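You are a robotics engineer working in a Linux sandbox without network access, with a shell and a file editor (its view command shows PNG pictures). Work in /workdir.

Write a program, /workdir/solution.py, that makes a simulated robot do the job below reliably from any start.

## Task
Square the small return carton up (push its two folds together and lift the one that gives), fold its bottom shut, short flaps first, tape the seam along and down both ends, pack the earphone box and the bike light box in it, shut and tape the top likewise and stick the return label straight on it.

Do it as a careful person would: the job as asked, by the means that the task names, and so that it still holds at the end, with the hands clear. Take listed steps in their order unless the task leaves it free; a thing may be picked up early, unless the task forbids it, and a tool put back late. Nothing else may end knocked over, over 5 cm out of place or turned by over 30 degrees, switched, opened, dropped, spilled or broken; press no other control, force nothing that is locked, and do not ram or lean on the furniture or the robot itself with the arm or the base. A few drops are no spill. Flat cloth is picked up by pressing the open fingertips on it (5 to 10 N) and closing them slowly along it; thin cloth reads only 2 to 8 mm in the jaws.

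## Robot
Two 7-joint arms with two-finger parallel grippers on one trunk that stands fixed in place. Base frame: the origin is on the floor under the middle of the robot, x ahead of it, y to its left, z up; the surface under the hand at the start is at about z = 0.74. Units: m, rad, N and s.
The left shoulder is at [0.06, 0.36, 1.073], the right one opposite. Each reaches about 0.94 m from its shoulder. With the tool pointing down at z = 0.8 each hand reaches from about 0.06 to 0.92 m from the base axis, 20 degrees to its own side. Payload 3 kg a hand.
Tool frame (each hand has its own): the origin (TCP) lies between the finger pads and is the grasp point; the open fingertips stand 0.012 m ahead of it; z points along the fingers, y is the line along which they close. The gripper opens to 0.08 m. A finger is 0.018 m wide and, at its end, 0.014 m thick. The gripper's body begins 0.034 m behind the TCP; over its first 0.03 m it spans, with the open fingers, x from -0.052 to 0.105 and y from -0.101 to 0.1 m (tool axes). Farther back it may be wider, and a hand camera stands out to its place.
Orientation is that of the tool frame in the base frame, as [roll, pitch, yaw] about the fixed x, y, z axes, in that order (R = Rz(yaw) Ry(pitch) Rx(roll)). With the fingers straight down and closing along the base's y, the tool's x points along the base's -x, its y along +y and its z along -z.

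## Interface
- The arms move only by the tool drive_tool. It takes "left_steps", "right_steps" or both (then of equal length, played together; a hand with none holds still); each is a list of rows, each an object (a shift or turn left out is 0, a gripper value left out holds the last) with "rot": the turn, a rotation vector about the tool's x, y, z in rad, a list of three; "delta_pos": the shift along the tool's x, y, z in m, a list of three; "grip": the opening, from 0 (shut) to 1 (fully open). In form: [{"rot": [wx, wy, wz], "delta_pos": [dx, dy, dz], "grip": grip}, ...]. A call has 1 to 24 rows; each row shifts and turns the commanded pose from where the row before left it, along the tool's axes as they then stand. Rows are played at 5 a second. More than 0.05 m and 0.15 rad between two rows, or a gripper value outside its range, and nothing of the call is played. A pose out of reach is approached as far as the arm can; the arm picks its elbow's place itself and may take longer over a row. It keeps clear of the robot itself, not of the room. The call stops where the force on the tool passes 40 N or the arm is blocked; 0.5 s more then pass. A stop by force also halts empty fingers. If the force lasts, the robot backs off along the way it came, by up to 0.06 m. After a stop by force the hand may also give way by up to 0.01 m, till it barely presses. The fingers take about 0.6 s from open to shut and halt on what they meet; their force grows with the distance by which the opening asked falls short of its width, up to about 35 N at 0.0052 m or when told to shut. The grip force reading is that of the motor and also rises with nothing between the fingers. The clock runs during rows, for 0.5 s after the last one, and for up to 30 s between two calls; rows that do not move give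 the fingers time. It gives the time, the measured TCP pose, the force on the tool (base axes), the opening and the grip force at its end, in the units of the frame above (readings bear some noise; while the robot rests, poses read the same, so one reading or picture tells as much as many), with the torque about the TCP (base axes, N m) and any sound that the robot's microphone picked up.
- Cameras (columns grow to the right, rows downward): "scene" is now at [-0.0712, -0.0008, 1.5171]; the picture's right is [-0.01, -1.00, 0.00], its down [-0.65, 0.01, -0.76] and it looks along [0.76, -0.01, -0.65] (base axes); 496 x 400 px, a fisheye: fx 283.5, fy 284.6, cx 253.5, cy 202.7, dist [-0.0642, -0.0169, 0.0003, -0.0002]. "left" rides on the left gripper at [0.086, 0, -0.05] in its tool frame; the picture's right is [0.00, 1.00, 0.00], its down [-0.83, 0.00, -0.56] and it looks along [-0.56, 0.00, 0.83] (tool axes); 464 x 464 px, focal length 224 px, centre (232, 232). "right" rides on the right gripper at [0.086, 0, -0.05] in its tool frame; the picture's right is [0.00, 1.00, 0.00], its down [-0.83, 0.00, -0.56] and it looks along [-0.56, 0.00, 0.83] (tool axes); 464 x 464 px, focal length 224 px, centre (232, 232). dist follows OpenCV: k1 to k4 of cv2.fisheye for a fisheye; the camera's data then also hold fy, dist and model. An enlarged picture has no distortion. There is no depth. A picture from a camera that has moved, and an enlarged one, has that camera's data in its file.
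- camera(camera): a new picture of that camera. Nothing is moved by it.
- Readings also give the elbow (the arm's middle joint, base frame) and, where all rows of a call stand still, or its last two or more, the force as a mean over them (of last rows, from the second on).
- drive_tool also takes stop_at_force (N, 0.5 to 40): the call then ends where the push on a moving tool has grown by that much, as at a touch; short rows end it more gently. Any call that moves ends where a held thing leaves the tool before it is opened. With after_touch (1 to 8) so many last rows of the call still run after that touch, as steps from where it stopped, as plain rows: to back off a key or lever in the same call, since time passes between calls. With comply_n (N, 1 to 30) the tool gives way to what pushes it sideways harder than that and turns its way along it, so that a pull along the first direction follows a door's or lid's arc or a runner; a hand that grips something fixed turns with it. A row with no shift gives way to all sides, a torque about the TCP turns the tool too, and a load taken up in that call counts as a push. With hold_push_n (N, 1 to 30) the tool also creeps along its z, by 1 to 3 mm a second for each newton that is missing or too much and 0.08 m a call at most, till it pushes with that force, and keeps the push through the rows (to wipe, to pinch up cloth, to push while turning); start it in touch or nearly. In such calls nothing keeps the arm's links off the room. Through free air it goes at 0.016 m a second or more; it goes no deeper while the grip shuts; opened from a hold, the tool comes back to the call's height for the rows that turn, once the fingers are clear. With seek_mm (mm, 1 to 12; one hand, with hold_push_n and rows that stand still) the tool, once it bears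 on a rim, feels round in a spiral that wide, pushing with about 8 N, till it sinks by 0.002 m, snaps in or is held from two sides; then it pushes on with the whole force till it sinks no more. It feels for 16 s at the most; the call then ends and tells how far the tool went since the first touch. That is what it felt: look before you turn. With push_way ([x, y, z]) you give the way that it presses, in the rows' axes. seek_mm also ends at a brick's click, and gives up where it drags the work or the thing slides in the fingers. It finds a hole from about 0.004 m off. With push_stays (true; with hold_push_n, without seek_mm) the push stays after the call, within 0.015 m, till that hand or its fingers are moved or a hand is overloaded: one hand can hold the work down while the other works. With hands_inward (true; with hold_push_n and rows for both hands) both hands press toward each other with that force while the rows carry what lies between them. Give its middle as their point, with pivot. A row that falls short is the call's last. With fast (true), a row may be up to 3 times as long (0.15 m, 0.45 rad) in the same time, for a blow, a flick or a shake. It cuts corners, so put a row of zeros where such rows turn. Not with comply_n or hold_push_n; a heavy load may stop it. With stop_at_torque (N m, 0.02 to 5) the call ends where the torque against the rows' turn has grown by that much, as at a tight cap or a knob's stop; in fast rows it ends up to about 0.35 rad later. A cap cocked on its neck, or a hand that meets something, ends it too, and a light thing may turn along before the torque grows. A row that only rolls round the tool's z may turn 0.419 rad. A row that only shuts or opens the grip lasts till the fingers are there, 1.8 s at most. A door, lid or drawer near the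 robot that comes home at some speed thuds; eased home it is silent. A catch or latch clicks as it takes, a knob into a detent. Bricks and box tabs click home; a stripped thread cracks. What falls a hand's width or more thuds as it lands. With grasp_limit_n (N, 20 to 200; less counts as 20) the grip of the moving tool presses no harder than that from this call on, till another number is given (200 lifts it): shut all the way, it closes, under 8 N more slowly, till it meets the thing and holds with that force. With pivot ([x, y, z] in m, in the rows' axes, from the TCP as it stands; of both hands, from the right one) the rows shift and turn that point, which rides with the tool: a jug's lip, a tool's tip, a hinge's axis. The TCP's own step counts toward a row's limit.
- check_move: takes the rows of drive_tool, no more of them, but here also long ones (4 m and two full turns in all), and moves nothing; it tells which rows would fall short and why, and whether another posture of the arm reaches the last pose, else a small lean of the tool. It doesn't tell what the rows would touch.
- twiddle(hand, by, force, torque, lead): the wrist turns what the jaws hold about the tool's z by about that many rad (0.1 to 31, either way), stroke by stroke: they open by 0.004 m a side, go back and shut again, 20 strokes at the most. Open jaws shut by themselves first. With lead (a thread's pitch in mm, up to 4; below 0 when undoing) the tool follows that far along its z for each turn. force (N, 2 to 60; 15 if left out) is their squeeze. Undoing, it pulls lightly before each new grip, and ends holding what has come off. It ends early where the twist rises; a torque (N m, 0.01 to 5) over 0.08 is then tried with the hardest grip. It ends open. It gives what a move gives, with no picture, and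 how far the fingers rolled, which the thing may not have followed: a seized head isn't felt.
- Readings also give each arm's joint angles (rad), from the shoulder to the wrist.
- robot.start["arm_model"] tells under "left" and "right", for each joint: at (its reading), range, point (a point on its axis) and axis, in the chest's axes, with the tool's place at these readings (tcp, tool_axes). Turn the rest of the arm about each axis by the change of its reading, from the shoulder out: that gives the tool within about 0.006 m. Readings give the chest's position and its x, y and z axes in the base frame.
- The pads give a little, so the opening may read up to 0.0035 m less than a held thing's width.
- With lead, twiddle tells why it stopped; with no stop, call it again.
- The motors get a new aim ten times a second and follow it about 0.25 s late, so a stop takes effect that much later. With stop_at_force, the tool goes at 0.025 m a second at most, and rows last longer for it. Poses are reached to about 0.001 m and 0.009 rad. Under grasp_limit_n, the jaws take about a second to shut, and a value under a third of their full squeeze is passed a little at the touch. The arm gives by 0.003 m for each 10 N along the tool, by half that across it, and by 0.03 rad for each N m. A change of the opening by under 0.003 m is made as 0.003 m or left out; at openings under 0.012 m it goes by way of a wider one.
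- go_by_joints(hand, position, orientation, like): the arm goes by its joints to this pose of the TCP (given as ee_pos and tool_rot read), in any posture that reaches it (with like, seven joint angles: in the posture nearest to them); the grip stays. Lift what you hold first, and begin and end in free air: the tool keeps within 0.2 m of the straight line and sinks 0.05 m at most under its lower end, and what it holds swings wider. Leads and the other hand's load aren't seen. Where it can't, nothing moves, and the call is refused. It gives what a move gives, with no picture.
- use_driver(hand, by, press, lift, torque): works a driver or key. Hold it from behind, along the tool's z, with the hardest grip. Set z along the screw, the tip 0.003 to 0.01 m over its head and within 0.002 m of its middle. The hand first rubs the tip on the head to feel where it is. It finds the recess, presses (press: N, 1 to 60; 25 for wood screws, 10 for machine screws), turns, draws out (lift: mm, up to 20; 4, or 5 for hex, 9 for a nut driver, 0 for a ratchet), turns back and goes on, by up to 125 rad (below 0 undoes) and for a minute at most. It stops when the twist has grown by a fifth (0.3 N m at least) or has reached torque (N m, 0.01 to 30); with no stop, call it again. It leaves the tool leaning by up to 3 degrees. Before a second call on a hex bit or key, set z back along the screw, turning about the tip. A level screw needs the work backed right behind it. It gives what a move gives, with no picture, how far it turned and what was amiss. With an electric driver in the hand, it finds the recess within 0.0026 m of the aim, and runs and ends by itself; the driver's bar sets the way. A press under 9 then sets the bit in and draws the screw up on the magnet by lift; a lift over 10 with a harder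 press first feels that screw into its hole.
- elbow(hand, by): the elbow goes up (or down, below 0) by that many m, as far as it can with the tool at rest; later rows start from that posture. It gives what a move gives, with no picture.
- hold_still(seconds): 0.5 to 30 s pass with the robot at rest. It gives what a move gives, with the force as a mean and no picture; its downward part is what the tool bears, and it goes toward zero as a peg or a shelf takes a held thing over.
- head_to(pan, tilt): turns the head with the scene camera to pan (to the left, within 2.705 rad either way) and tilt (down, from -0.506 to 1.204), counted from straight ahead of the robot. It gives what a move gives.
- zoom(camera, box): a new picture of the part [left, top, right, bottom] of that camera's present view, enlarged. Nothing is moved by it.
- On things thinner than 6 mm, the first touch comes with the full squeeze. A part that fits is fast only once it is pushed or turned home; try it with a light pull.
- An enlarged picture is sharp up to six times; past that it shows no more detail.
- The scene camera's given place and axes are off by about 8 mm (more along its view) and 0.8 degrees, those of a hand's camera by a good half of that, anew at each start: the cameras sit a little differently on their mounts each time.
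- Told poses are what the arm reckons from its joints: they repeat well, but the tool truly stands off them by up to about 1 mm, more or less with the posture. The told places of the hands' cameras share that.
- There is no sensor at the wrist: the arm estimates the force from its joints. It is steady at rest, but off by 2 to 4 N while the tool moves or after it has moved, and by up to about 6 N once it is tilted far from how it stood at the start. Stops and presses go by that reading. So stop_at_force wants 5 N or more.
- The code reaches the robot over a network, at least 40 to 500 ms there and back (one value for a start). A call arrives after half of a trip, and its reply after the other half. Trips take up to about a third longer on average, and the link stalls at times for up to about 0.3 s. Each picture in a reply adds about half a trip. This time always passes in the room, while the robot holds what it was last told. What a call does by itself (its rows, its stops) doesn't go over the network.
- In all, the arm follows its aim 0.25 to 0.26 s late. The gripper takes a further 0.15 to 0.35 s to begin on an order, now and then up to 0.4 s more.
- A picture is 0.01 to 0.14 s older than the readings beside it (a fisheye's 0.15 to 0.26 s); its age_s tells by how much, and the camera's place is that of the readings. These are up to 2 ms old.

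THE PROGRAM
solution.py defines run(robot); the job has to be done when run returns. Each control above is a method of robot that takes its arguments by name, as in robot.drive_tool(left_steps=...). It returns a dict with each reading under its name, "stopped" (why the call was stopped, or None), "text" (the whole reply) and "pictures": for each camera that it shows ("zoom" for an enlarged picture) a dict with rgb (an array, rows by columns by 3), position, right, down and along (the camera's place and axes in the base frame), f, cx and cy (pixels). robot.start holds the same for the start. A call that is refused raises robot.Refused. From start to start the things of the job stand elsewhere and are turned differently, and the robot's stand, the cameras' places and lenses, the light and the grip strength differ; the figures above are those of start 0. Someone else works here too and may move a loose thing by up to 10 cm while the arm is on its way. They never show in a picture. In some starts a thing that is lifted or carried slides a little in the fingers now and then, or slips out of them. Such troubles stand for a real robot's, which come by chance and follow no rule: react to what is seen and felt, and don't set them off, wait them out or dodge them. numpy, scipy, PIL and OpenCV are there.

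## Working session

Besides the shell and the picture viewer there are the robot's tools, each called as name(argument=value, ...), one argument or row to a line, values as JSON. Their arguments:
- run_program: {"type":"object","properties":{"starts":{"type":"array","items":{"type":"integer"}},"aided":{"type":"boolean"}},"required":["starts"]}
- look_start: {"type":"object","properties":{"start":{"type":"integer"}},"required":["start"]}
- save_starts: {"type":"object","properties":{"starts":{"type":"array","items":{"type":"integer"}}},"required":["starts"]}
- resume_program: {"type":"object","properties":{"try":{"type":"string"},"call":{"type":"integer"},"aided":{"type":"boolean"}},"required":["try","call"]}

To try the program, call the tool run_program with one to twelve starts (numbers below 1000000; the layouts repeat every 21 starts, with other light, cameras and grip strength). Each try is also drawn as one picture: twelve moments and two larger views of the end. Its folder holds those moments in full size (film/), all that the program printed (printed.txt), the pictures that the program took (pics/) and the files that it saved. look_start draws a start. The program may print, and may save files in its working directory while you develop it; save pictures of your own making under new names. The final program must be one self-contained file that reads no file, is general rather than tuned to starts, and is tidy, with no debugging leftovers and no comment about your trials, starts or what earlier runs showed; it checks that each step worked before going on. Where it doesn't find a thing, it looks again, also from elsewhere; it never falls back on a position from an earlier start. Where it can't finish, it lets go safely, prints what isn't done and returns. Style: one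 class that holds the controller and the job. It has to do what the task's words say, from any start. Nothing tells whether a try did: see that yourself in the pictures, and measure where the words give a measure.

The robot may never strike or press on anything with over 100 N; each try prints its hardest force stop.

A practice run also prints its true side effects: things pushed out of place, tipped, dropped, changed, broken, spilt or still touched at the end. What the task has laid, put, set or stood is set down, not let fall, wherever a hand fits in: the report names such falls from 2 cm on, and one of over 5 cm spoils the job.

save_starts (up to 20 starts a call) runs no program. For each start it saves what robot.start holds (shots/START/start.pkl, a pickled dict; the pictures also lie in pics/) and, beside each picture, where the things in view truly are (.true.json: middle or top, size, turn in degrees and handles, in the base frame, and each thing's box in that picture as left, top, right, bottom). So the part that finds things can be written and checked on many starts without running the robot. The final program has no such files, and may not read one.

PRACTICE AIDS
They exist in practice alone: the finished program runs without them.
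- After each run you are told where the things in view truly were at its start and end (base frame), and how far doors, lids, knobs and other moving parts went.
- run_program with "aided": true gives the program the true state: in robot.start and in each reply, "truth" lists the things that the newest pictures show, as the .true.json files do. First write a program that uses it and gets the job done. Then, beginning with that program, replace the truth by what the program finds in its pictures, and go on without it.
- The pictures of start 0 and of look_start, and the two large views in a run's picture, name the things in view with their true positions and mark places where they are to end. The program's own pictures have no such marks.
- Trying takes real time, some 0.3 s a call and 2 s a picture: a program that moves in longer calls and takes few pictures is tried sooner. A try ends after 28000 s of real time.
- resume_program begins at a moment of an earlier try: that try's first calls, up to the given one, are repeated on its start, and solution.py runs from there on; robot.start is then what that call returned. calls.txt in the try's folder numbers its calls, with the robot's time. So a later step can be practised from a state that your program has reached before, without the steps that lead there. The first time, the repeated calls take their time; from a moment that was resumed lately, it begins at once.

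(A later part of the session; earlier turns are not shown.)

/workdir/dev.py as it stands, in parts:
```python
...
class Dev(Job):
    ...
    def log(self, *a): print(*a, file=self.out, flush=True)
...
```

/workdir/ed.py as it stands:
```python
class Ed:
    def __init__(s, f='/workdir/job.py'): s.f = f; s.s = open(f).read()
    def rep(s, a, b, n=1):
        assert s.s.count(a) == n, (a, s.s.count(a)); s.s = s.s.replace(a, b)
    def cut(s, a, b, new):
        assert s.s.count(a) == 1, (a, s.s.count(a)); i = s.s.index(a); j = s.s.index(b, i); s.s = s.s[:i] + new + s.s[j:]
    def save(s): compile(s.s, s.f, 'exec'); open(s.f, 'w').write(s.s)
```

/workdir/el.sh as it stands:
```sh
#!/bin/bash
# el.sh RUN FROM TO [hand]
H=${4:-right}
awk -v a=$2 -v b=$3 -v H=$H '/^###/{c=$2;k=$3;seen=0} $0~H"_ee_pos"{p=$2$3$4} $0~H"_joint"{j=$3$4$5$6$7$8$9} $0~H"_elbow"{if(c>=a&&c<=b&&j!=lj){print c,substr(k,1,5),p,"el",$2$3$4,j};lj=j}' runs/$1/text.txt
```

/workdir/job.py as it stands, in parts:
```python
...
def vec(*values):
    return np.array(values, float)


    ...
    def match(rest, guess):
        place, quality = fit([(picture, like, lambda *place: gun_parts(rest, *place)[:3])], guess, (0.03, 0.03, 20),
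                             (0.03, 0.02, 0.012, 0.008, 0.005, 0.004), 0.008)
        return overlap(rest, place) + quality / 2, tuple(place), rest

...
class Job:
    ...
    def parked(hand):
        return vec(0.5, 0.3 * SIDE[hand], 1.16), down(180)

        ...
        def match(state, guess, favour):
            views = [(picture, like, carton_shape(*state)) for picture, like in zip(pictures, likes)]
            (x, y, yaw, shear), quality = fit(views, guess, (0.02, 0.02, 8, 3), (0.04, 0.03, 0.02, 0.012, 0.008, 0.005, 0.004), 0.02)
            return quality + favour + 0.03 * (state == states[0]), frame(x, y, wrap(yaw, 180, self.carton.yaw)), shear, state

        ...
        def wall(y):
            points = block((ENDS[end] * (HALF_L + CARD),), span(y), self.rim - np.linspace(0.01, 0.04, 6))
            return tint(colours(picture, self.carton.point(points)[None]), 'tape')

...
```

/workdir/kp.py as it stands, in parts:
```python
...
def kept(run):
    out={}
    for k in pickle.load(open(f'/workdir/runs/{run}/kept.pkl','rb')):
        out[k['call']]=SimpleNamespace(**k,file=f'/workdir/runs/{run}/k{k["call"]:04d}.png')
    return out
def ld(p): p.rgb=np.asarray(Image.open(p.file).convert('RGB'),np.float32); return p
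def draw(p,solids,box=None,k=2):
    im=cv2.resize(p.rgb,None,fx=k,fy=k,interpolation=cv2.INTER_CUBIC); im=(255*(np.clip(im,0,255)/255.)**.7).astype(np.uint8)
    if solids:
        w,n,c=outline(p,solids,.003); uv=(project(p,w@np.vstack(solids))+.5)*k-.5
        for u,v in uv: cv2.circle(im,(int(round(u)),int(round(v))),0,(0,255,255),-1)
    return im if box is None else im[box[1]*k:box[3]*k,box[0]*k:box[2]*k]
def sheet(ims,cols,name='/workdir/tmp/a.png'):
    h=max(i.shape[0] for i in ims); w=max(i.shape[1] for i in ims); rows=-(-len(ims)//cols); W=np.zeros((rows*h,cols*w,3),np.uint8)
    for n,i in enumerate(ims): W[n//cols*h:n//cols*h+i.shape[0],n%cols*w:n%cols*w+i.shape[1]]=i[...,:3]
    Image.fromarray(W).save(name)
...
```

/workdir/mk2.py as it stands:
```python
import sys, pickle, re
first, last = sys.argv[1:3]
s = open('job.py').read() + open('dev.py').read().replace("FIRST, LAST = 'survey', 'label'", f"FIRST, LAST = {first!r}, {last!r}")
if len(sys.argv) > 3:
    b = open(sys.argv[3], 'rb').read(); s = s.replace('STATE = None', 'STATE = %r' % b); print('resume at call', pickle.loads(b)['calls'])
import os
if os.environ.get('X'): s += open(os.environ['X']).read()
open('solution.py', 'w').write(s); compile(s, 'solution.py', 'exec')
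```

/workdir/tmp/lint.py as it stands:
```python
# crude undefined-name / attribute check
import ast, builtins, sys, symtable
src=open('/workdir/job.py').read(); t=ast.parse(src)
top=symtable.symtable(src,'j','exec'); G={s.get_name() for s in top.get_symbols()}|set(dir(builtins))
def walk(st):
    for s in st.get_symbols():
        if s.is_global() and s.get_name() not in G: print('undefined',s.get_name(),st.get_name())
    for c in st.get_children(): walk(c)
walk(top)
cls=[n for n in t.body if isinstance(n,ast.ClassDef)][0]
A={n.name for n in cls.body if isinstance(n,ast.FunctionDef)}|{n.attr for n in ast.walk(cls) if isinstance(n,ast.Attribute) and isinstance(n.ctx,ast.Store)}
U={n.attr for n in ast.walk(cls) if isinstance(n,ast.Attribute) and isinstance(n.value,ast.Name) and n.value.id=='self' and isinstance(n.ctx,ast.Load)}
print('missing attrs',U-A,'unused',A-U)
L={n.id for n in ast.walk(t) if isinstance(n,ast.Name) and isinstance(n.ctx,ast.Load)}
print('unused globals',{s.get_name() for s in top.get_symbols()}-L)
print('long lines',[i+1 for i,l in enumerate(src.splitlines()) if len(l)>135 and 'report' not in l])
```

```bash
cd /workdir && ./el.sh 082_start1 190 210; grep -n "view_end" runs/082_start*/log.txt | sed 's/runs.082_//; s/.log.txt//' | tr '\n' ' '; echo; ./el.sh 082_start1 630 660
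```

```text
190 drive [0.7449,-0.161,0.7708] el [0.342,-0.2491,1.195] [0.424,0.935,-0.178,1.443,0.202,0.794,0.342]
191 drive [0.7449,-0.1612,0.8609] el [0.319,-0.2571,1.2429] [0.438,0.771,-0.195,1.487,0.173,0.915,0.354]
192 drive [0.5004,-0.301,1.1619] el [0.0311,-0.4009,1.396] [0.466,-0.382,-0.286,2.22,-0.113,1.29,0.229]
193 go_by [0.5006,-0.3008,1.1621] el [0.0311,-0.4009,1.396] [0.466,-0.382,-0.286,2.218,-0.113,1.292,0.229]
194 drive [0.4782,-0.0386,1.1612] el [0.0611,-0.3641,1.3999] [0.712,-0.26,-0.052,2.204,-0.021,0.92,0.021]
197 drive [0.4781,-0.0391,1.1612] el [0.061,-0.365,1.4] [0.71,-0.262,-0.052,2.206,-0.021,0.92,0.023]
199 drive [0.7799,0.0427,0.9832] el [0.309,-0.2089,1.2211] [0.534,0.845,0.035,1.121,-0.408,0.887,-2.192]
202 drive [0.6152,0.0727,1.0652] el [0.2332,-0.2151,1.309] [0.731,0.508,-0.089,1.37,0.042,1.267,-0.614]
203 drive [0.4754,0.0984,0.9831] el [0.1639,-0.222,1.3503] [1.021,0.305,-0.201,1.904,0.068,0.937,0.97]
205 drive [0.4997,-0.2788,1.1531] el [0.0449,-0.4342,1.3908] [0.792,-0.417,-0.525,2.229,-0.218,1.283,0.37]
206 drive [0.4998,-0.2787,1.1532] el [0.0449,-0.4342,1.3908] [0.792,-0.417,-0.525,2.229,-0.218,1.281,0.37]
207 drive [0.4995,-0.2785,1.2126] el [0.044,-0.4311,1.3911] [0.785,-0.417,-0.49,2.082,-0.197,1.431,0.361]
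208 go_by [0.5006,-0.2997,1.1597] el [0.029,-0.383,1.3971] [0.312,-0.367,-0.152,2.224,-0.058,1.283,0.19]
209 drive [0.6095,-0.0315,0.9999] el [0.2081,-0.277,1.352] [0.511,0.29,0.0,1.904,0.178,0.841,-0.984]
210 drive [0.6086,-0.0319,0.9002] el [0.2429,-0.2578,1.324] [0.496,0.442,0.026,1.96,0.204,0.635,-1.025]
start1:98:  > view_end (1,) #196 start1:100:  > view_end (-1,) #200 start1:320:  > view_end (1,) #626 start1:322:  > view_end (-1,) #630 start11:98:  > view_end (-1,) #196 start11:138:  > view_end (1,) #269 start11:140:  > view_end (-1,) #272 start11:231:  > view_end (-1,) #455 start11:267:  > view_end (1,) #524 start11:269:  > view_end (-1,) #527 start14:101:  > view_end (-1,) #212 start14:146:  > view_end (1,) #294 start14:148:  > view_end (-1,) #297 start14:240:  > view_end (-1,) #480 start14:276:  > view_end (1,) #551 start14:278:  > view_end (-1,) #555 start17:97:  > view_end (-1,) #195 start17:136:  > view_end (1,) #267 start17:138:  > view_end (-1,) #270 start17:229:  > view_end (-1,) #452 start17:266:  > view_end (1,) #522 start17:268:  > view_end (-1,) #525 start4:100:  > view_end (-1,) #200 start4:136:  > view_end (1,) #270 start4:138:  > view_end (-1,) #274 start4:230:  > view_end (-1,) #458 start4:266:  > view_end (1,) #529 start4:268:  > view_end (-1,) #533 start6:103:  > view_end (-1,) #209 start6:139:  > view_end (1,) #278 start6:141:  > view_end (-1,) #281 start6:232:  > view_end (-1,) #464 start6:268:  > view_end (1,) #533 start6:270:  > view_end (-1,) #536 
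632 drive [0.6196,0.0716,0.9923] el [0.2531,-0.2212,1.2969] [0.602,0.56,0.072,1.475,-0.045,1.105,-0.546]
633 drive [0.4805,0.1018,0.91] el [0.1901,-0.202,1.328] [0.922,0.422,-0.094,1.929,0.051,0.787,1.007]
635 drive [0.5005,-0.2987,1.1598] el [0.036,-0.4191,1.3928] [0.625,-0.4,-0.421,2.22,-0.162,1.295,0.283]
636 go_by [0.5,-0.3001,1.1598] el [0.028,-0.384,1.397] [0.312,-0.368,-0.155,2.224,-0.054,1.283,0.185]
637 drive [0.4999,-0.3001,1.1598] el [0.028,-0.384,1.397] [0.312,-0.368,-0.155,2.224,-0.054,1.283,0.187]
643 go_by [0.5711,-0.2969,0.901] el [0.186,-0.3612,1.3741] [-0.129,0.141,0.183,2.464,-1.353,0.255,0.171]
644 hold_ [0.5711,-0.2969,0.901] el [0.186,-0.3612,1.3741] [-0.131,0.141,0.183,2.464,-1.349,0.255,0.169]
646 drive [0.6104,-0.3121,0.8194] el [0.2689,-0.373,1.3241] [-0.113,0.442,0.126,2.238,-1.698,0.246,0.459]
647 drive [0.6185,-0.3156,0.8199] el [0.272,-0.375,1.3211] [-0.119,0.456,0.122,2.218,-1.674,0.241,0.428]
648 drive [0.6311,-0.3207,0.8486] el [0.259,-0.377,1.332] [-0.14,0.401,0.134,2.229,-1.508,0.236,0.25]
649 drive [0.6072,-0.3107,0.8343] el [0.2569,-0.3718,1.333] [-0.113,0.396,0.126,2.271,-1.637,0.241,0.405]
651 drive [0.5558,-0.2889,0.9855] el [0.101,-0.346,1.3971] [-0.089,-0.127,0.209,2.583,-0.806,0.316,-0.311]
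653 go_by [0.6495,0.1041,0.9858] el [0.2379,-0.198,1.294] [0.74,0.574,-0.014,1.571,-0.609,0.768,-0.232]
655 drive [0.6495,0.104,0.9357] el [0.249,-0.1879,1.277] [0.749,0.642,-0.033,1.588,-0.649,0.689,-0.171]
656 drive [0.6202,0.1099,0.8994] el [0.243,-0.18,1.2742] [0.794,0.651,-0.054,1.663,-0.702,0.634,-0.068]
657 drive [0.6091,0.1129,0.862] el [0.247,-0.169,1.2612] [0.819,0.703,-0.073,1.676,-0.738,0.585,0.0]
659 drive [0.6094,0.1128,0.862] el [0.247,-0.169,1.2612] [0.819,0.703,-0.075,1.674,-0.738,0.585,0.0]
660 drive [0.6096,0.1122,0.8603] el [0.2479,-0.169,1.26] [0.817,0.707,-0.073,1.674,-0.738,0.581,0.0]
```

```bash
cd /workdir && cat > tmp/elb.py <<'E'
import sys,re,glob,collections
lim=float(sys.argv[1]); out=collections.defaultdict(list)
for d in sorted(sum([glob.glob(f'/workdir/runs/{r}_start*') for r in sys.argv[2:]],[])):
    ctx=[]
    for l in open(d+'/log.txt'):
        m=re.match(r'\s*> (\w+).*#(\d+)$',l.strip())
        if m: ctx.append((int(m[2]),m[1]))
    c=0; lastv=None
    for l in open(d+'/text.txt'):
        if l.startswith('###'): c=int(l.split()[1]); kind=l.split()[2]
        if l.startswith('right_ee_pos'): p=eval(l.split(':')[1])
        if l.startswith('right_elbow'):
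            v=eval(l.split(':')[1])
            if v[1]<lim and (lastv is None or abs(v[1]-lastv[1])>.002):
                names=[n for k,n in ctx if k<c][-3:]
                out[('/'.join(names),kind[:5])].append((v[1],d.split('/')[-1],c,p,v))
            lastv=v
for k,v in sorted(out.items(),key=lambda kv:min(kv[1])): print(k,len(v),min(v))
E
python3 tmp/elb.py -0.395 079 080 082 | cut -c1-210; cat dev.py | head -120
```

```text
('view_carton/view_end/search', 'drive') 9 (-0.4441, '082_start17', 200, [0.4981, -0.3021, 1.1598], [0.0391, -0.4441, 1.3879])
('park/view_carton/search', 'drive') 8 (-0.4411, '080_start14', 220, [0.4997, -0.3007, 1.1594], [0.0388, -0.4411, 1.3889])
('view_end/search/stick_label', 'drive') 7 (-0.4399, '082_start6', 551, [0.6038, -0.4921, 0.8197], [0.2549, -0.4399, 1.323])
('view_end/view_end/search', 'drive') 13 (-0.4342, '082_start1', 205, [0.4997, -0.2788, 1.1531], [0.0449, -0.4342, 1.3908])
('view_carton/lay_strip/park', 'drive') 12 (-0.415, '079_start4', 193, [0.4975, -0.2996, 1.1589], [0.031, -0.415, 1.3938])
('view_end/search/stick_label', 'go_by') 2 (-0.4129, '082_start6', 548, [0.5725, -0.5164, 0.9005], [0.1899, -0.4129, 1.3681])
('view_carton/lift_tube/park', 'drive') 16 (-0.4121, '079_start3', 112, [0.4993, -0.3, 1.16], [0.031, -0.4121, 1.394])
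('search/lay_strip/park', 'drive') 1 (-0.412, '082_start1', 621, [0.5003, -0.3016, 1.1589], [0.0339, -0.412, 1.3939])
('view_carton/search/lay_strip', 'drive') 4 (-0.4109, '079_start9', 200, [0.7096, -0.2656, 0.9297], [0.3131, -0.4109, 1.2729])
('search/drag_gun/park', 'drive') 1 (-0.4109, '082_start1', 491, [0.5001, -0.2993, 1.1607], [0.0319, -0.4109, 1.3939])
('park/view_carton/lay_strip', 'drive') 22 (-0.4101, '082_start11', 260, [0.7103, -0.1936, 0.9607], [0.3029, -0.4101, 1.2859])
('view_carton/push_folds_together/park', 'drive') 1 (-0.3991, '079_start9', 86, [0.4996, -0.2998, 1.1594], [0.0301, -0.3991, 1.3959])
('search/slide_carton/park', 'drive') 1 (-0.3989, '080_start6', 666, [0.4992, -0.2999, 1.1602], [0.0299, -0.3989, 1.396])


import pickle, traceback, time
from PIL import Image
np.set_printoptions(precision=4, suppress=True, linewidth=200)
FIRST, LAST = 'survey', 'label'
STATE = None
NAMES = ['survey', 'clear', 'square', 'stand', 'fold1', 'tape1', 'turn', 'pack', 'fold2', 'tape2', 'label']


def short_name(t):
    return t['name'].replace('small return carton ', '').replace('small return ', '')


class Spy:
    def __init__(self, robot, dev): self._r, self._d, self.start, self.Refused = robot, dev, robot.start, robot.Refused
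    def __getattr__(self, name):
        f = getattr(self._r, name)
        def call(**kw):
            d = self._d
            try: r = f(**kw)
            except self.Refused as e:
                d.log('   !! refused', name, str(e)[:200]); raise
            d.calls += 1
            for t in r.get('truth') or []: d.truth[short_name(t)] = dict(t, call=d.calls)
            print('###', d.calls, name, {k: (v if not k.endswith('steps') else len(v)) for k, v in kw.items()}, '\n', r['text'][:1500], file=d.text, flush=True)
            if 'right_elbow' in r: d.elbow = min(d.elbow, (r['right_elbow'][1], d.calls))
            for l in r['text'].split('\n'):
                if 'reach' in l or 'stopped' in l or 'thud' in l or 'left the' in l: d.log('   !!', d.calls, l[:260])
            return r
        return call


class Dev(Job):
    def __init__(self, robot):
        self.calls, self.truth, self.elbow, self.out = 0, {}, (0, 0), open('log.txt', 'w'); self.text = open('text.txt', 'w')
        self.kept = []
        super().__init__(Spy(robot, self))
        for t in robot.start.get('truth') or []: self.truth[short_name(t)] = dict(t, call=0)
    def log(self, *a): print(*a, file=self.out, flush=True)
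    def fresh(self, back): return {k: t for k, t in self.truth.items() if t['call'] > self.calls - back}
    def picture(self, hand):
        p = super().picture(hand)
        self.kept.append(dict({k: v for k, v in vars(p).items() if k != 'rgb'}, call=self.calls, hand=hand, carton=(self.carton.x, self.carton.y, self.carton.yaw), stance=self.stance, flaps=self.flaps, truth=self.fresh(1)))
        Image.fromarray(p.rgb.astype(np.uint8)).save(f'k{self.calls:04d}.png')
        pickle.dump(self.kept, open('kept.pkl', 'wb'))
        return p
    def attempt(self, action, *args):
        self.log(f"  > {action.__name__} {args if args and not hasattr(args[0], 'yaw') else ''} #{self.calls}")
        def wrapped(*a):
            try: action(*a)
            except self.mishaps as m:
                self.log('   !! MISHAP', m, [f.name for f in traceback.extract_tb(m.__traceback__)][1:]); raise
        return super().attempt(wrapped, *args)
    def true_carton(self, T):
        c = self.carton; rows = []; yaws = []
        for k, t in T.items():
            if k.endswith('flap'):
                p = c.local(np.array(t['pivot']))[:2]
                N = [vec(0, .075), vec(0, -.075)] if k.split()[0] in ('front', 'back') else [vec(.11, 0), vec(-.11, 0)]
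                n = min(N, key=lambda n: np.linalg.norm(n - p)); rows.append((n, p))
                yaws.append((k.split()[0] in ('front', 'back'), wrap(np.degrees(np.arctan2(t['axis'][1], t['axis'][0])) - c.yaw, 90)))
        if not rows: return ''
        th = np.mean([y for l, y in yaws if l] or [y for l, y in yaws]); R = rz(th)[:2, :2]
        return f"d{(np.mean([p - R @ n for n, p in rows], 0) * 1000).round(1)} {th:.1f}"
    def report(self, what):
        s = f"[{self.now['clock']:.0f} #{self.calls}] {what}:"
        word = what.split()[0]
        if word == 'see':
            kind = ' '.join(what.split()[1:-3]); name = {'tape gun': 'red tape gun', 'label': 'return label'}.get(kind, kind)
            if kind in self.things:
                e = self.things[kind]; s += f" ({e.x:.3f} {e.y:.3f} {e.yaw:.1f})"; t = self.fresh(1).get(name)
                if t: s += f" d{((vec(*t['centre'][:2]) - e.origin[:2]) * 1000).round(1)} {wrap(t['yaw'] - e.yaw, 90):.1f} tilt {t.get('tilt')} z {t['centre'][2]}"
        elif word == 'found':
            T = self.fresh(2); c = self.carton
            s += f" ({c.x:.3f} {c.y:.3f} {c.yaw:.1f}) | " + ' '.join(f"{k[0]}{k.split()[1][0]}={t['now']:g}" for k, t in sorted(T.items()) if 'now' in t and abs(t['now']) > 2.5 and k not in ('back wall', 'right wall'))
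            if self.stance in ('bottom up', 'upright'): s += ' | ' + self.true_carton(T)
            elif 'back wall' in T: t = T['back wall']; s += f" | back wall {t['centre']} {np.degrees(np.arctan2(-t['axis'][1], -t['axis'][0])):.1f}"
            if self.stance == 'upright': s += ' ' + str([(np.round(c.local(np.array(T[k]['centre'])), 3).tolist(), T[k]['yaw'], T[k]['tilt']) for k in BOXES if k in T and abs(T[k]['centre'][1] - c.y) < .15])
        elif word in ('match', 'pads', 'mounts', 'taped', 'packed') or what.startswith('gun slide'):
            pass
        elif what.startswith('label seen'):
            t = self.fresh(2).get('return label')
            if t: s += f" true {(self.label_place().local(np.array(t['centre'])) * 1000).round(1)} {wrap(t['yaw'] - self.carton.yaw, 90):.1f} tilt {t['tilt']} {t.get('foot_top_z')}"
        else:
            A = self.carton.axes
            for h in HANDS:
                if not self.is_parked(h): s += f" {h[0]} e{(self.lag(h) @ A * 1000).round(1)} F{(self.force(h) @ A).round(0)} w{self.opening(h) * 1000:.1f}"
            if 'gripped' in what: s += f" grip {self.now['right_finger_force']} {self.now['left_finger_force']}"
            if word == 'label' and what != 'label pressed':
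                self.snap(what.replace(' ', '_'), 'scene', [170, 120, 370, 280]); t = self.fresh(1).get('return label')
                if t: s += f" true {(self.label_place().local(np.array(t['centre'])) * 1000).round(1)} {wrap(t['yaw'] - self.carton.yaw, 90):.1f} tilt {t['tilt']} {t.get('foot_top_z')}"
        self.log(s)
    def snap(self, name, cam='right', box=None):
        r = self.robot.zoom(camera=cam, box=box) if box else self.robot.camera(camera=cam)
        p = list(r['pictures'].values())[0]
        Image.fromarray(np.asarray(p['rgb'], np.uint8)).save(f'v{self.calls:04d}_{name}.png')
    def end_views(self):
        self.park(*HANDS)
        for hand in HANDS:
            for side, slant, dist in ((self.carton.yaw + 180 - 35 * SIDE[hand], 55, .33), (self.carton.yaw + 50 * SIDE[hand], 50, .3)):
                cam = self.carton.point(up(self.rim - 0.03)) + dist * rz(side) @ vec(sin(slant), 0, cos(slant))
                A = down(side, 32 - slant)
                try:
                    self.go(hand, (self.aim[hand][0] * vec(1, 1, 0) + up(1.12),), (cam - A @ CAMERA, A), rest=2, slack=1.0); self.snap('end', hand)
                except self.mishaps as m: self.log('end view', m)
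            self.park(hand)
    def run(self):
        f = lambda p: p and (float(p.x), float(p.y), float(p.yaw), float(p.origin[2]))
        plain = ('stance', 'flaps', 'front_is_left', 'packed', 'taped', 'calls')
        if FIRST != 'survey':
            st = pickle.loads(STATE)
            for k in plain: setattr(self, k, st.get(k, 1))
            self.carton, self.gun_home = frame(*st['carton']), st['gun_home'] and frame(*st['gun_home'])
            self.things = {n: frame(*v) for n, v in st['things'].items()}
            self.aim = {h: (np.array(p), np.array(R)) for h, (p, R) in st['aim'].items()}
            self.mounts = {h: (np.array(p), np.array(R)) for h, (p, R) in st['mounts'].items()}
            self.rests['tape gun'] = 'flat'
            self.wait(0.5)
        for n, (_, step) in list(zip(NAMES, self.steps()))[NAMES.index(FIRST):NAMES.index(LAST) + 1]:
```

```bash
cd /workdir && python3 - <<'E'
import sys; sys.path.insert(0,'/workdir')
from ed import Ed
e=Ed()
e.rep('''        """Takes hands up and out of the way, and their arms into the usual posture."""
        paths = {}
        for hand in hands:
            x, y, z = self.aim[hand][0]
''','''        """Takes hands up and out of the way, and their arms into the usual posture. The right arm goes the last part
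        by its joints, which keeps its elbow off the wall."""
        paths = {}
        for hand in hands:
            (x, y, z), (p, axes) = self.aim[hand][0], self.parked(hand)
            last = p + vec(0.08 * (hand == 'right'), 0, 0), axes
''')
e.rep("max(z, self.rim + 0.11, 0.95)),)] + [self.parked(hand)] * (not wound_up)","max(z, self.rim + 0.11, 0.95)),)] + [last] * (not wound_up)")
e.save()
E
grep -n -A48 "SLIP\|held thing left.*take_gun" runs/082_start1/log.txt | grep -v "view_carton\|> park\|match" | cut -c1-190 | head -60
```

```text
206:   !! MISHAP stopped in row 20 (right hand): the held thing left the tool; the commanded pose is now the measured one ['lay_strip', 'take_gun', 'go', 'move']
210-[958 #430] found carton: (0.628 0.072 -14.0) | bb=90 bt=52.5 fb=90 ft=52.4 lb=89.7 lt=88.7 lw=87.7 rt=88.7 | d[-1.1 -1.3] -0.5 [([-0.0, 0.002, 0.76], -15.0, 0), ([0.001, 0.001, 0.797], -
211-[958 #430] taped []:
212-  > search ('tape gun',) #430
213-[963 #434] see tape gun 0.27 0.21 back: (0.672 -0.187 151.4) d[ 2.  -2.9] 0.6 tilt 176 z 0.767
214-  > slide_carton  #434
215-[972 #437] between the hands: l e[ 0.3  2.3 -0.3] F[1. 5. 1.] w80.0 r e[ 0.4 -2.9 -0.9] F[-0. -7. -0.] w79.7
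219-[990 #445] found carton: (0.659 0.195 -12.6) | bb=90 bt=52.4 fb=90 ft=52.3 lb=89.7 lt=88.7 lw=87.7 rt=88.7 | d[-1.4 -2.2] -0.7 [([-0.0, 0.002, 0.76], -13.0, 0), ([-0.0, 0.002, 0.797], -1
220-  > search ('tape gun',) #445
221-[995 #449] see tape gun 0.27 0.20 back: (0.672 -0.187 151.5) d[ 2.3 -2.7] 0.5 tilt 176 z 0.767
222-  > drag_gun  #449
223-[1008 #453] gun pressed: l e[-0.8  0.2 -0.1] F[1. 1. 2.] w80.0 r e[1.5 0.3 6.1] F[ 0. -2. 12.] w54.6
224-[1017 #455] gun drawn: l e[-0.8  0.1 -0.1] F[1. 1. 1.] w80.0 r e[ 4.  -0.1  6.8] F[ 4. -4. 13.] w55.2
228-[1028 #461] found carton: (0.659 0.196 -12.4) | bb=90 bt=52.4 fb=90 ft=52.3 lb=89.7 lt=88.7 lw=87.7 rt=88.7 | d[-1.6 -2.4] -1.0 [([-0.0, 0.001, 0.76], -13.0, 0), ([-0.0, 0.001, 0.797], -
229-  > search ('tape gun',) #461
230-[1033 #465] see tape gun 0.22 0.24 back: (0.658 -0.108 73.2) d[-2.1 -3.5] 2.8 tilt 180 z 0.769
231-  > drag_gun  #465
232-[1046 #469] gun pressed: l e[-0.5  0.3 -0.3] F[1. 1. 2.] w80.0 r e[1.3 0.3 7.5] F[-6. -5. 15.] w54.9
233-   !! 470 stopped in row 6 (right hand): the force on the tool passed its limit at 40 N (the readings are from after the stop); the commanded pose is now the measured one
234-   !! MISHAP stopped in row 6 (right hand): the force on the tool passed its limit at 40 N (the readings are from after the stop); the commanded pose is now the measured one ['drag_gun',
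238-[1066 #480] found carton: (0.659 0.195 -12.6) | bb=90 bt=52.4 fb=90 ft=52.3 lb=89.7 lt=88.7 lw=87.7 rt=88.7 | d[-1.5 -2. ] -0.7 [([-0.0, 0.002, 0.76], -13.0, 0), ([-0.0, 0.002, 0.797], -
239-  > search ('tape gun',) #480
240-[1071 #484] see tape gun 0.20 0.23 back: (0.664 -0.103 67.5)
241-  > drag_gun  #484
242-[1084 #488] gun pressed: l e[-0.3  0.1  0.1] F[2. 1. 1.] w80.0 r e[1.1 0.2 7.5] F[-4. -4. 16.] w54.9
243-[1089 #489] gun drawn: l e[-0.1  0.1  0.1] F[1. 1. 1.] w80.0 r e[ 2.2 -0.6  7.2] F[-2. -6. 10.] w54.9
247-[1100 #496] found carton: (0.659 0.195 -12.7) | bb=90 bt=52.4 fb=90 ft=52.3 lb=89.7 lt=88.7 lw=87.7 rt=88.7 | d[-1.5 -1.9] -0.6 [([-0.0, 0.002, 0.76], -13.0, 0), ([-0.0, 0.002, 0.797], -
248-  > search ('tape gun',) #496
249-[1107 #500] see tape gun 0.18 0.33 back: (0.686 -0.111 16.8)
250-  > turn_gun_over  #500
251-[1119 #503] gun gripped by its end: l e[ 0.2  0.1 -0.3] F[-0.  2.  1.] w80.0 r e[-0.5 -0.5  0.4] F[-1. -1. -0.] w22.0 grip 17.7 0.1
252-[1124 #504] gun hangs: l e[ 0.1 -0.  -0.2] F[0. 2. 0.] w80.0 r e[ 0.1 -0.1 -0.5] F[-3. -1. -5.] w22.0
253-[1132 #506] gun turned over: l e[ 0.1 -0.1 -0.2] F[0. 1. 1.] w80.0 r e[0.9 0.5 3. ] F[2. 0. 2.] w22.0
--
279:   !! MISHAP stopped in row 6 (right hand): the held thing left the tool; the commanded pose is now the measured one ['lay_strip', 'take_gun', 'go', 'move']
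283-[1249 #564] found carton: (0.630 0.070 -12.3) | bb=90 bt=52.5 fb=90 ft=52.4 lb=89.7 lt=88.7 lw=87.7 rt=88.7 | d[-0.9 -1.6] -0.4 [([-0.0, 0.001, 0.76], -13.0, 0), ([0.001, 0.002, 0.797], 
284-[1249 #564] taped []:
285-  > search ('tape gun',) #564
286-[1255 #568] see tape gun 0.57 0.90 flat: (0.800 -0.136 -14.8)
287-  > lay_strip  #568
288-[1267 #572] see tape gun 0.68 1.00 flat: (0.801 -0.137 -14.2) d[ 0.8 -0.4] -0.8 tilt 0 z 0.769
289-[1272 #574] gun gripped: l e[ 1.1 -1.2  5.9] F[-0.  0. 13.] w79.4 r e[-0.4 -0.6  1.1] F[ 0. -1. -2.] w22.0 grip 44.9 0.1
290-[1278 #577] gun slide [ 1.2 -1.  -9.6] 0.93:
291-[1286 #580] press 0.0080 3.9: l e[ 1.  -1.2  5.9] F[ 2. -1. 14.] w79.4 r e[ 1.7 -1.1  1.7] F[ 3. -1. -3.] w22.0
292-[1287 #581] press 0.0103 5.5: l e[ 1.  -1.1  5.8] F[ 2. -1. 14.] w79.4 r e[ 2.3 -1.2  1.1] F[ 4. -1. -3.] w22.0
293-[1290 #582] roll [ 0.124 -0.033  6.   ] 0.0103 4.3 heard: snap, rip: l e[ 0.9 -1.1  5.8] F[ 1. -1. 14.] w79.4 r e[ 2.5 -1.2  0.8] F[ 4. -2. -4.] w22.0
294-[1292 #583] roll [ 0.124 -0.009  6.   ] 0.0114 5.1 heard: rip: l e[ 0.8 -1.1  5.8] F[ 1. -1. 14.] w79.4 r e[ 3.2 -1.2  1.2] F[ 4. -4. -3.] w22.0
295-[1298 #586] press 0.0010 8.6: l e[ 0.8 -1.1  5.7] F[-0. -1. 14.] w79.4 r e[ 0.2 -0.6  2.1] F[-1. -2.  4.] w22.0
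296-[1300 #587] roll [ 0.08   0.014 -4.   ] 0.0010 6.4 heard: rip: l e[ 1.  -1.2  5.1] F[-0. -1. 13.] w79.7 r e[ 0.4 -0.2  1.1] F[-1.  0.  1.] w22.0
297-[1302 #588] roll [ 0.055  0.014 -8.   ] 0.0014 7.6 heard: rip: l e[ 1.  -1.1  5.1] F[-0. -1. 13.] w79.7 r e[ 0.4 -0.   1.6] F[-1. -1.  3.] w22.0
298-[1312 #593] press 0.0015 5.6: l e[-0.1 -0.5  4.5] F[-2.  1. 14.] w80.0 r e[0.1 0.1 1.5] F[-2. -1.  1.] w22.0
299-[1313 #594] press 0.0025 6.8: l e[-0.1 -0.5  4.5] F[-2.  1. 14.] w80.0 r e[-0.1  0.1  2.6] F[-2. -1.  2.] w22.0
300-[1315 #595] press 0.0030 8.4: l e[-0.1 -0.5  4.5] F[-2.  1. 14.] w80.0 r e[0.7 0.1 2.8] F[-3. -1.  3.] w22.0
301-[1318 #596] roll [ 0.023  0.014 -3.707] 0.0030 9.3 heard: rip, rip: l e[-0.1 -0.5  4.5] F[-2.  1. 14.] w80.0 r e[0.7 0.1 2.6] F[ 0. -0.  4.] w22.0
302-[1321 #597] roll [-0.009  0.014  0.587] 0.0027 10.6 heard: rip, rip: l e[-0.1 -0.5  4.5] F[-2.  1. 14.] w80.0 r e[1.  0.1 2.3] F[ 1. -1.  6.] w22.0
303-[1325 #598] roll [-0.042  0.014  4.88 ] 0.0020 8.0 heard: rip: l e[-0.  -0.5  4.5] F[-2.  1. 14.] w80.0 r e[ 0.3 -0.7  2. ] F[-0. -1.  3.] w22.0
304-[1328 #599] roll [-0.074  0.014  6.   ] 0.0020 10.6 heard: rip: l e[-0.  -0.5  4.5] F[-1.  1. 14.] w80.0 r e[ 0.6 -0.5  1.9] F[-0. -2.  6.] w22.0
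305-[1330 #600] roll [-0.106  0.014  6.   ] 0.0013 10.1 heard: rip: l e[-0.  -0.5  4.5] F[-1.  1. 14.] w80.0 r e[-0.4  0.1  1.2] F[ 1. -1.  5.] w22.0
306-[1353 #605] press 0.0008 7.6: l e[ 1.1 -0.2  4.6] F[ 3.  1. 13.] w80.0 r e[-3.2 -1.9 -1.1] F[-10.  -1.  -1.] w22.0
307-[1355 #606] roll [ -0.124  -0.033 104.   ] 0.0008 4.5 heard: rip: l e[ 1.1 -0.2  4.6] F[ 3.  1. 13.] w80.0 r e[-3.  -1.6 -1. ] F[-7. -2. -2.] w22.0
```

```bash
cd /workdir && ./el.sh 082_start1 465 472; awk '/^### 470 /,/^### 471 /' runs/082_start1/text.txt | grep -v "^left\|chest\|head" | cut -c1-200; ./el.sh 082_start1 484 490; python3 -c "
import sys; sys.path.insert(0,'/workdir')
from kp import *
K=kept('082_start1')
sheet([draw(ld(K[c]),None,None,1) for c in (465,479,480,484)],4)
"
```

```text
466 drive [0.6002,-0.1427,1.0794] el [0.1632,-0.315,1.3799] [0.501,0.098,-0.124,1.925,0.016,1.119,-1.384]
467 drive [0.6368,-0.1432,0.9636] el [0.2258,-0.2971,1.3468] [0.365,0.319,-0.005,1.929,0.0,0.894,-3.15]
468 drive [0.6371,-0.1439,0.8345] el [0.2782,-0.276,1.301] [0.37,0.543,-0.012,1.962,0.009,0.639,-3.149]
469 drive [0.6383,-0.1429,0.8108] el [0.289,-0.273,1.2881] [0.367,0.595,-0.007,1.95,-0.002,0.595,-3.142]
470 drive [0.6393,-0.136,0.8107] el [0.287,-0.2632,1.287] [0.419,0.6,-0.051,1.943,0.045,0.593,-2.878]
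471 drive [0.6393,-0.136,0.8106] el [0.287,-0.2632,1.287] [0.421,0.6,-0.051,1.943,0.044,0.593,-2.878]
472 drive [0.6394,-0.1358,0.8106] el [0.287,-0.2632,1.287] [0.419,0.6,-0.051,1.941,0.045,0.592,-2.878]
### 470 drive_tool {'right_steps': 20} 
 clock: 1047.5
right_ee_pos: [0.6393, -0.136, 0.8107]
right_tool_rot: [3.14, -0.009, 0.078]
right_ft_force: [-1.4, -0.9, 1.8]
right_torque: [0.06, -0.02, -0.02]
right_grip_width: 0.0546
right_finger_force: 0.4
right_joint angles: [0.419, 0.6, -0.051, 1.943, 0.045, 0.593, -2.878]
right_elbow: [0.287, -0.2632, 1.287]
right joints allow a turn about the tool's z of: [5.585, -1.396]
stops so far: 2, the hardest at 40 N
stopped in row 6 (right hand): the force on the tool passed its limit at 40 N (the readings are from after the stop); the commanded pose is now the measured one
### 471 drive_tool {'left_steps': 1} 
485 drive [0.5997,-0.1369,1.08] el [0.165,-0.3128,1.379] [0.501,0.105,-0.113,1.913,0.016,1.127,-1.375]
486 drive [0.6396,-0.1369,0.9639] el [0.229,-0.2951,1.3451] [0.368,0.333,-0.002,1.908,0.003,0.904,-3.149]
487 drive [0.6392,-0.1365,0.8342] el [0.2821,-0.278,1.2979] [0.347,0.553,0.021,1.941,-0.014,0.649,-3.133]
488 drive [0.6406,-0.1363,0.8108] el [0.291,-0.2709,1.2861] [0.37,0.604,-0.002,1.93,0.0,0.604,-3.142]
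489 drive [0.642,-0.1134,0.8105] el [0.278,-0.2288,1.2782] [0.613,0.642,-0.218,1.885,0.209,0.635,-2.066]
490 drive [0.64,-0.1126,0.9038] el [0.2418,-0.2481,1.3201] [0.654,0.463,-0.269,1.901,0.159,0.798,-2.035]
```

View /workdir/tmp/a.png

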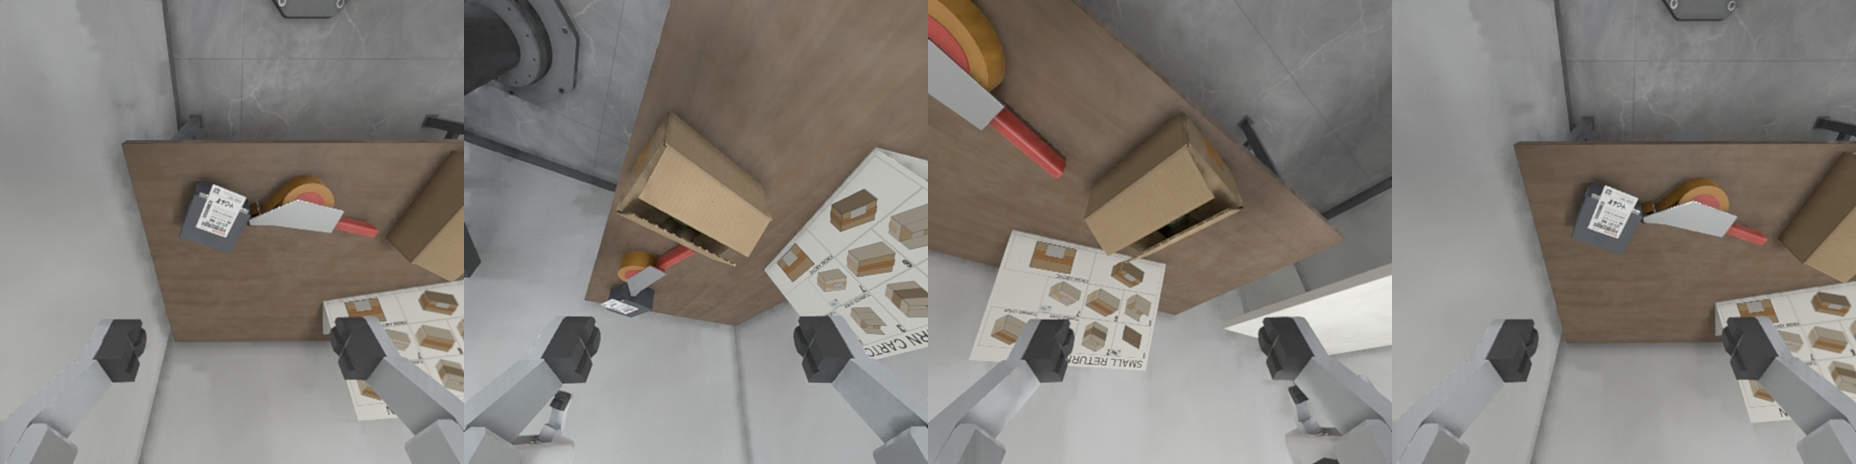

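```bash
cd /workdir; grep -n -A18 "def park(self" job.py; python3 tmp/lint.py; python3 mk2.py survey label
```

```text
503:    def park(self, *hands):
504-        """Takes hands up and out of the way, and their arms into the usual posture. The right arm goes the last part
505-        by its joints, which keeps its elbow off the wall."""
506-        paths = {}
507-        for hand in hands:
508-            (x, y, z), (p, axes) = self.aim[hand][0], self.parked(hand)
509-            last = p + vec(0.08 * (hand == 'right'), 0, 0), axes
510-            twist = abs(vec(*self.now[hand + '_joint angles']) - HOME[hand])
511-            wound_up = twist[6] > 2.4 or hand == 'right' and twist[2] > 0.15
512-            if not self.is_parked(hand):
513-                paths[hand] = [(vec(min(x, 0.74), y, max(z, self.rim + 0.11, 0.95)),)] + [last] * (not wound_up)
514-        if paths:
515-            self.move(**paths)
516-        for hand in hands:
517-            if not self.is_parked(hand) or abs(self.now[hand + '_joint angles'][2] - HOME[hand][2]) > 0.15:
518-                self.jump(hand, self.parked(hand), HOME[hand])
519-
520-    def withdraw(self, hand):
521-        """Opens a hand a little, draws it back along its fingers and parks it."""
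missing attrs set() unused {'__init__', 'run', 'set_down'}
unused globals {'run'}
long lines []
```

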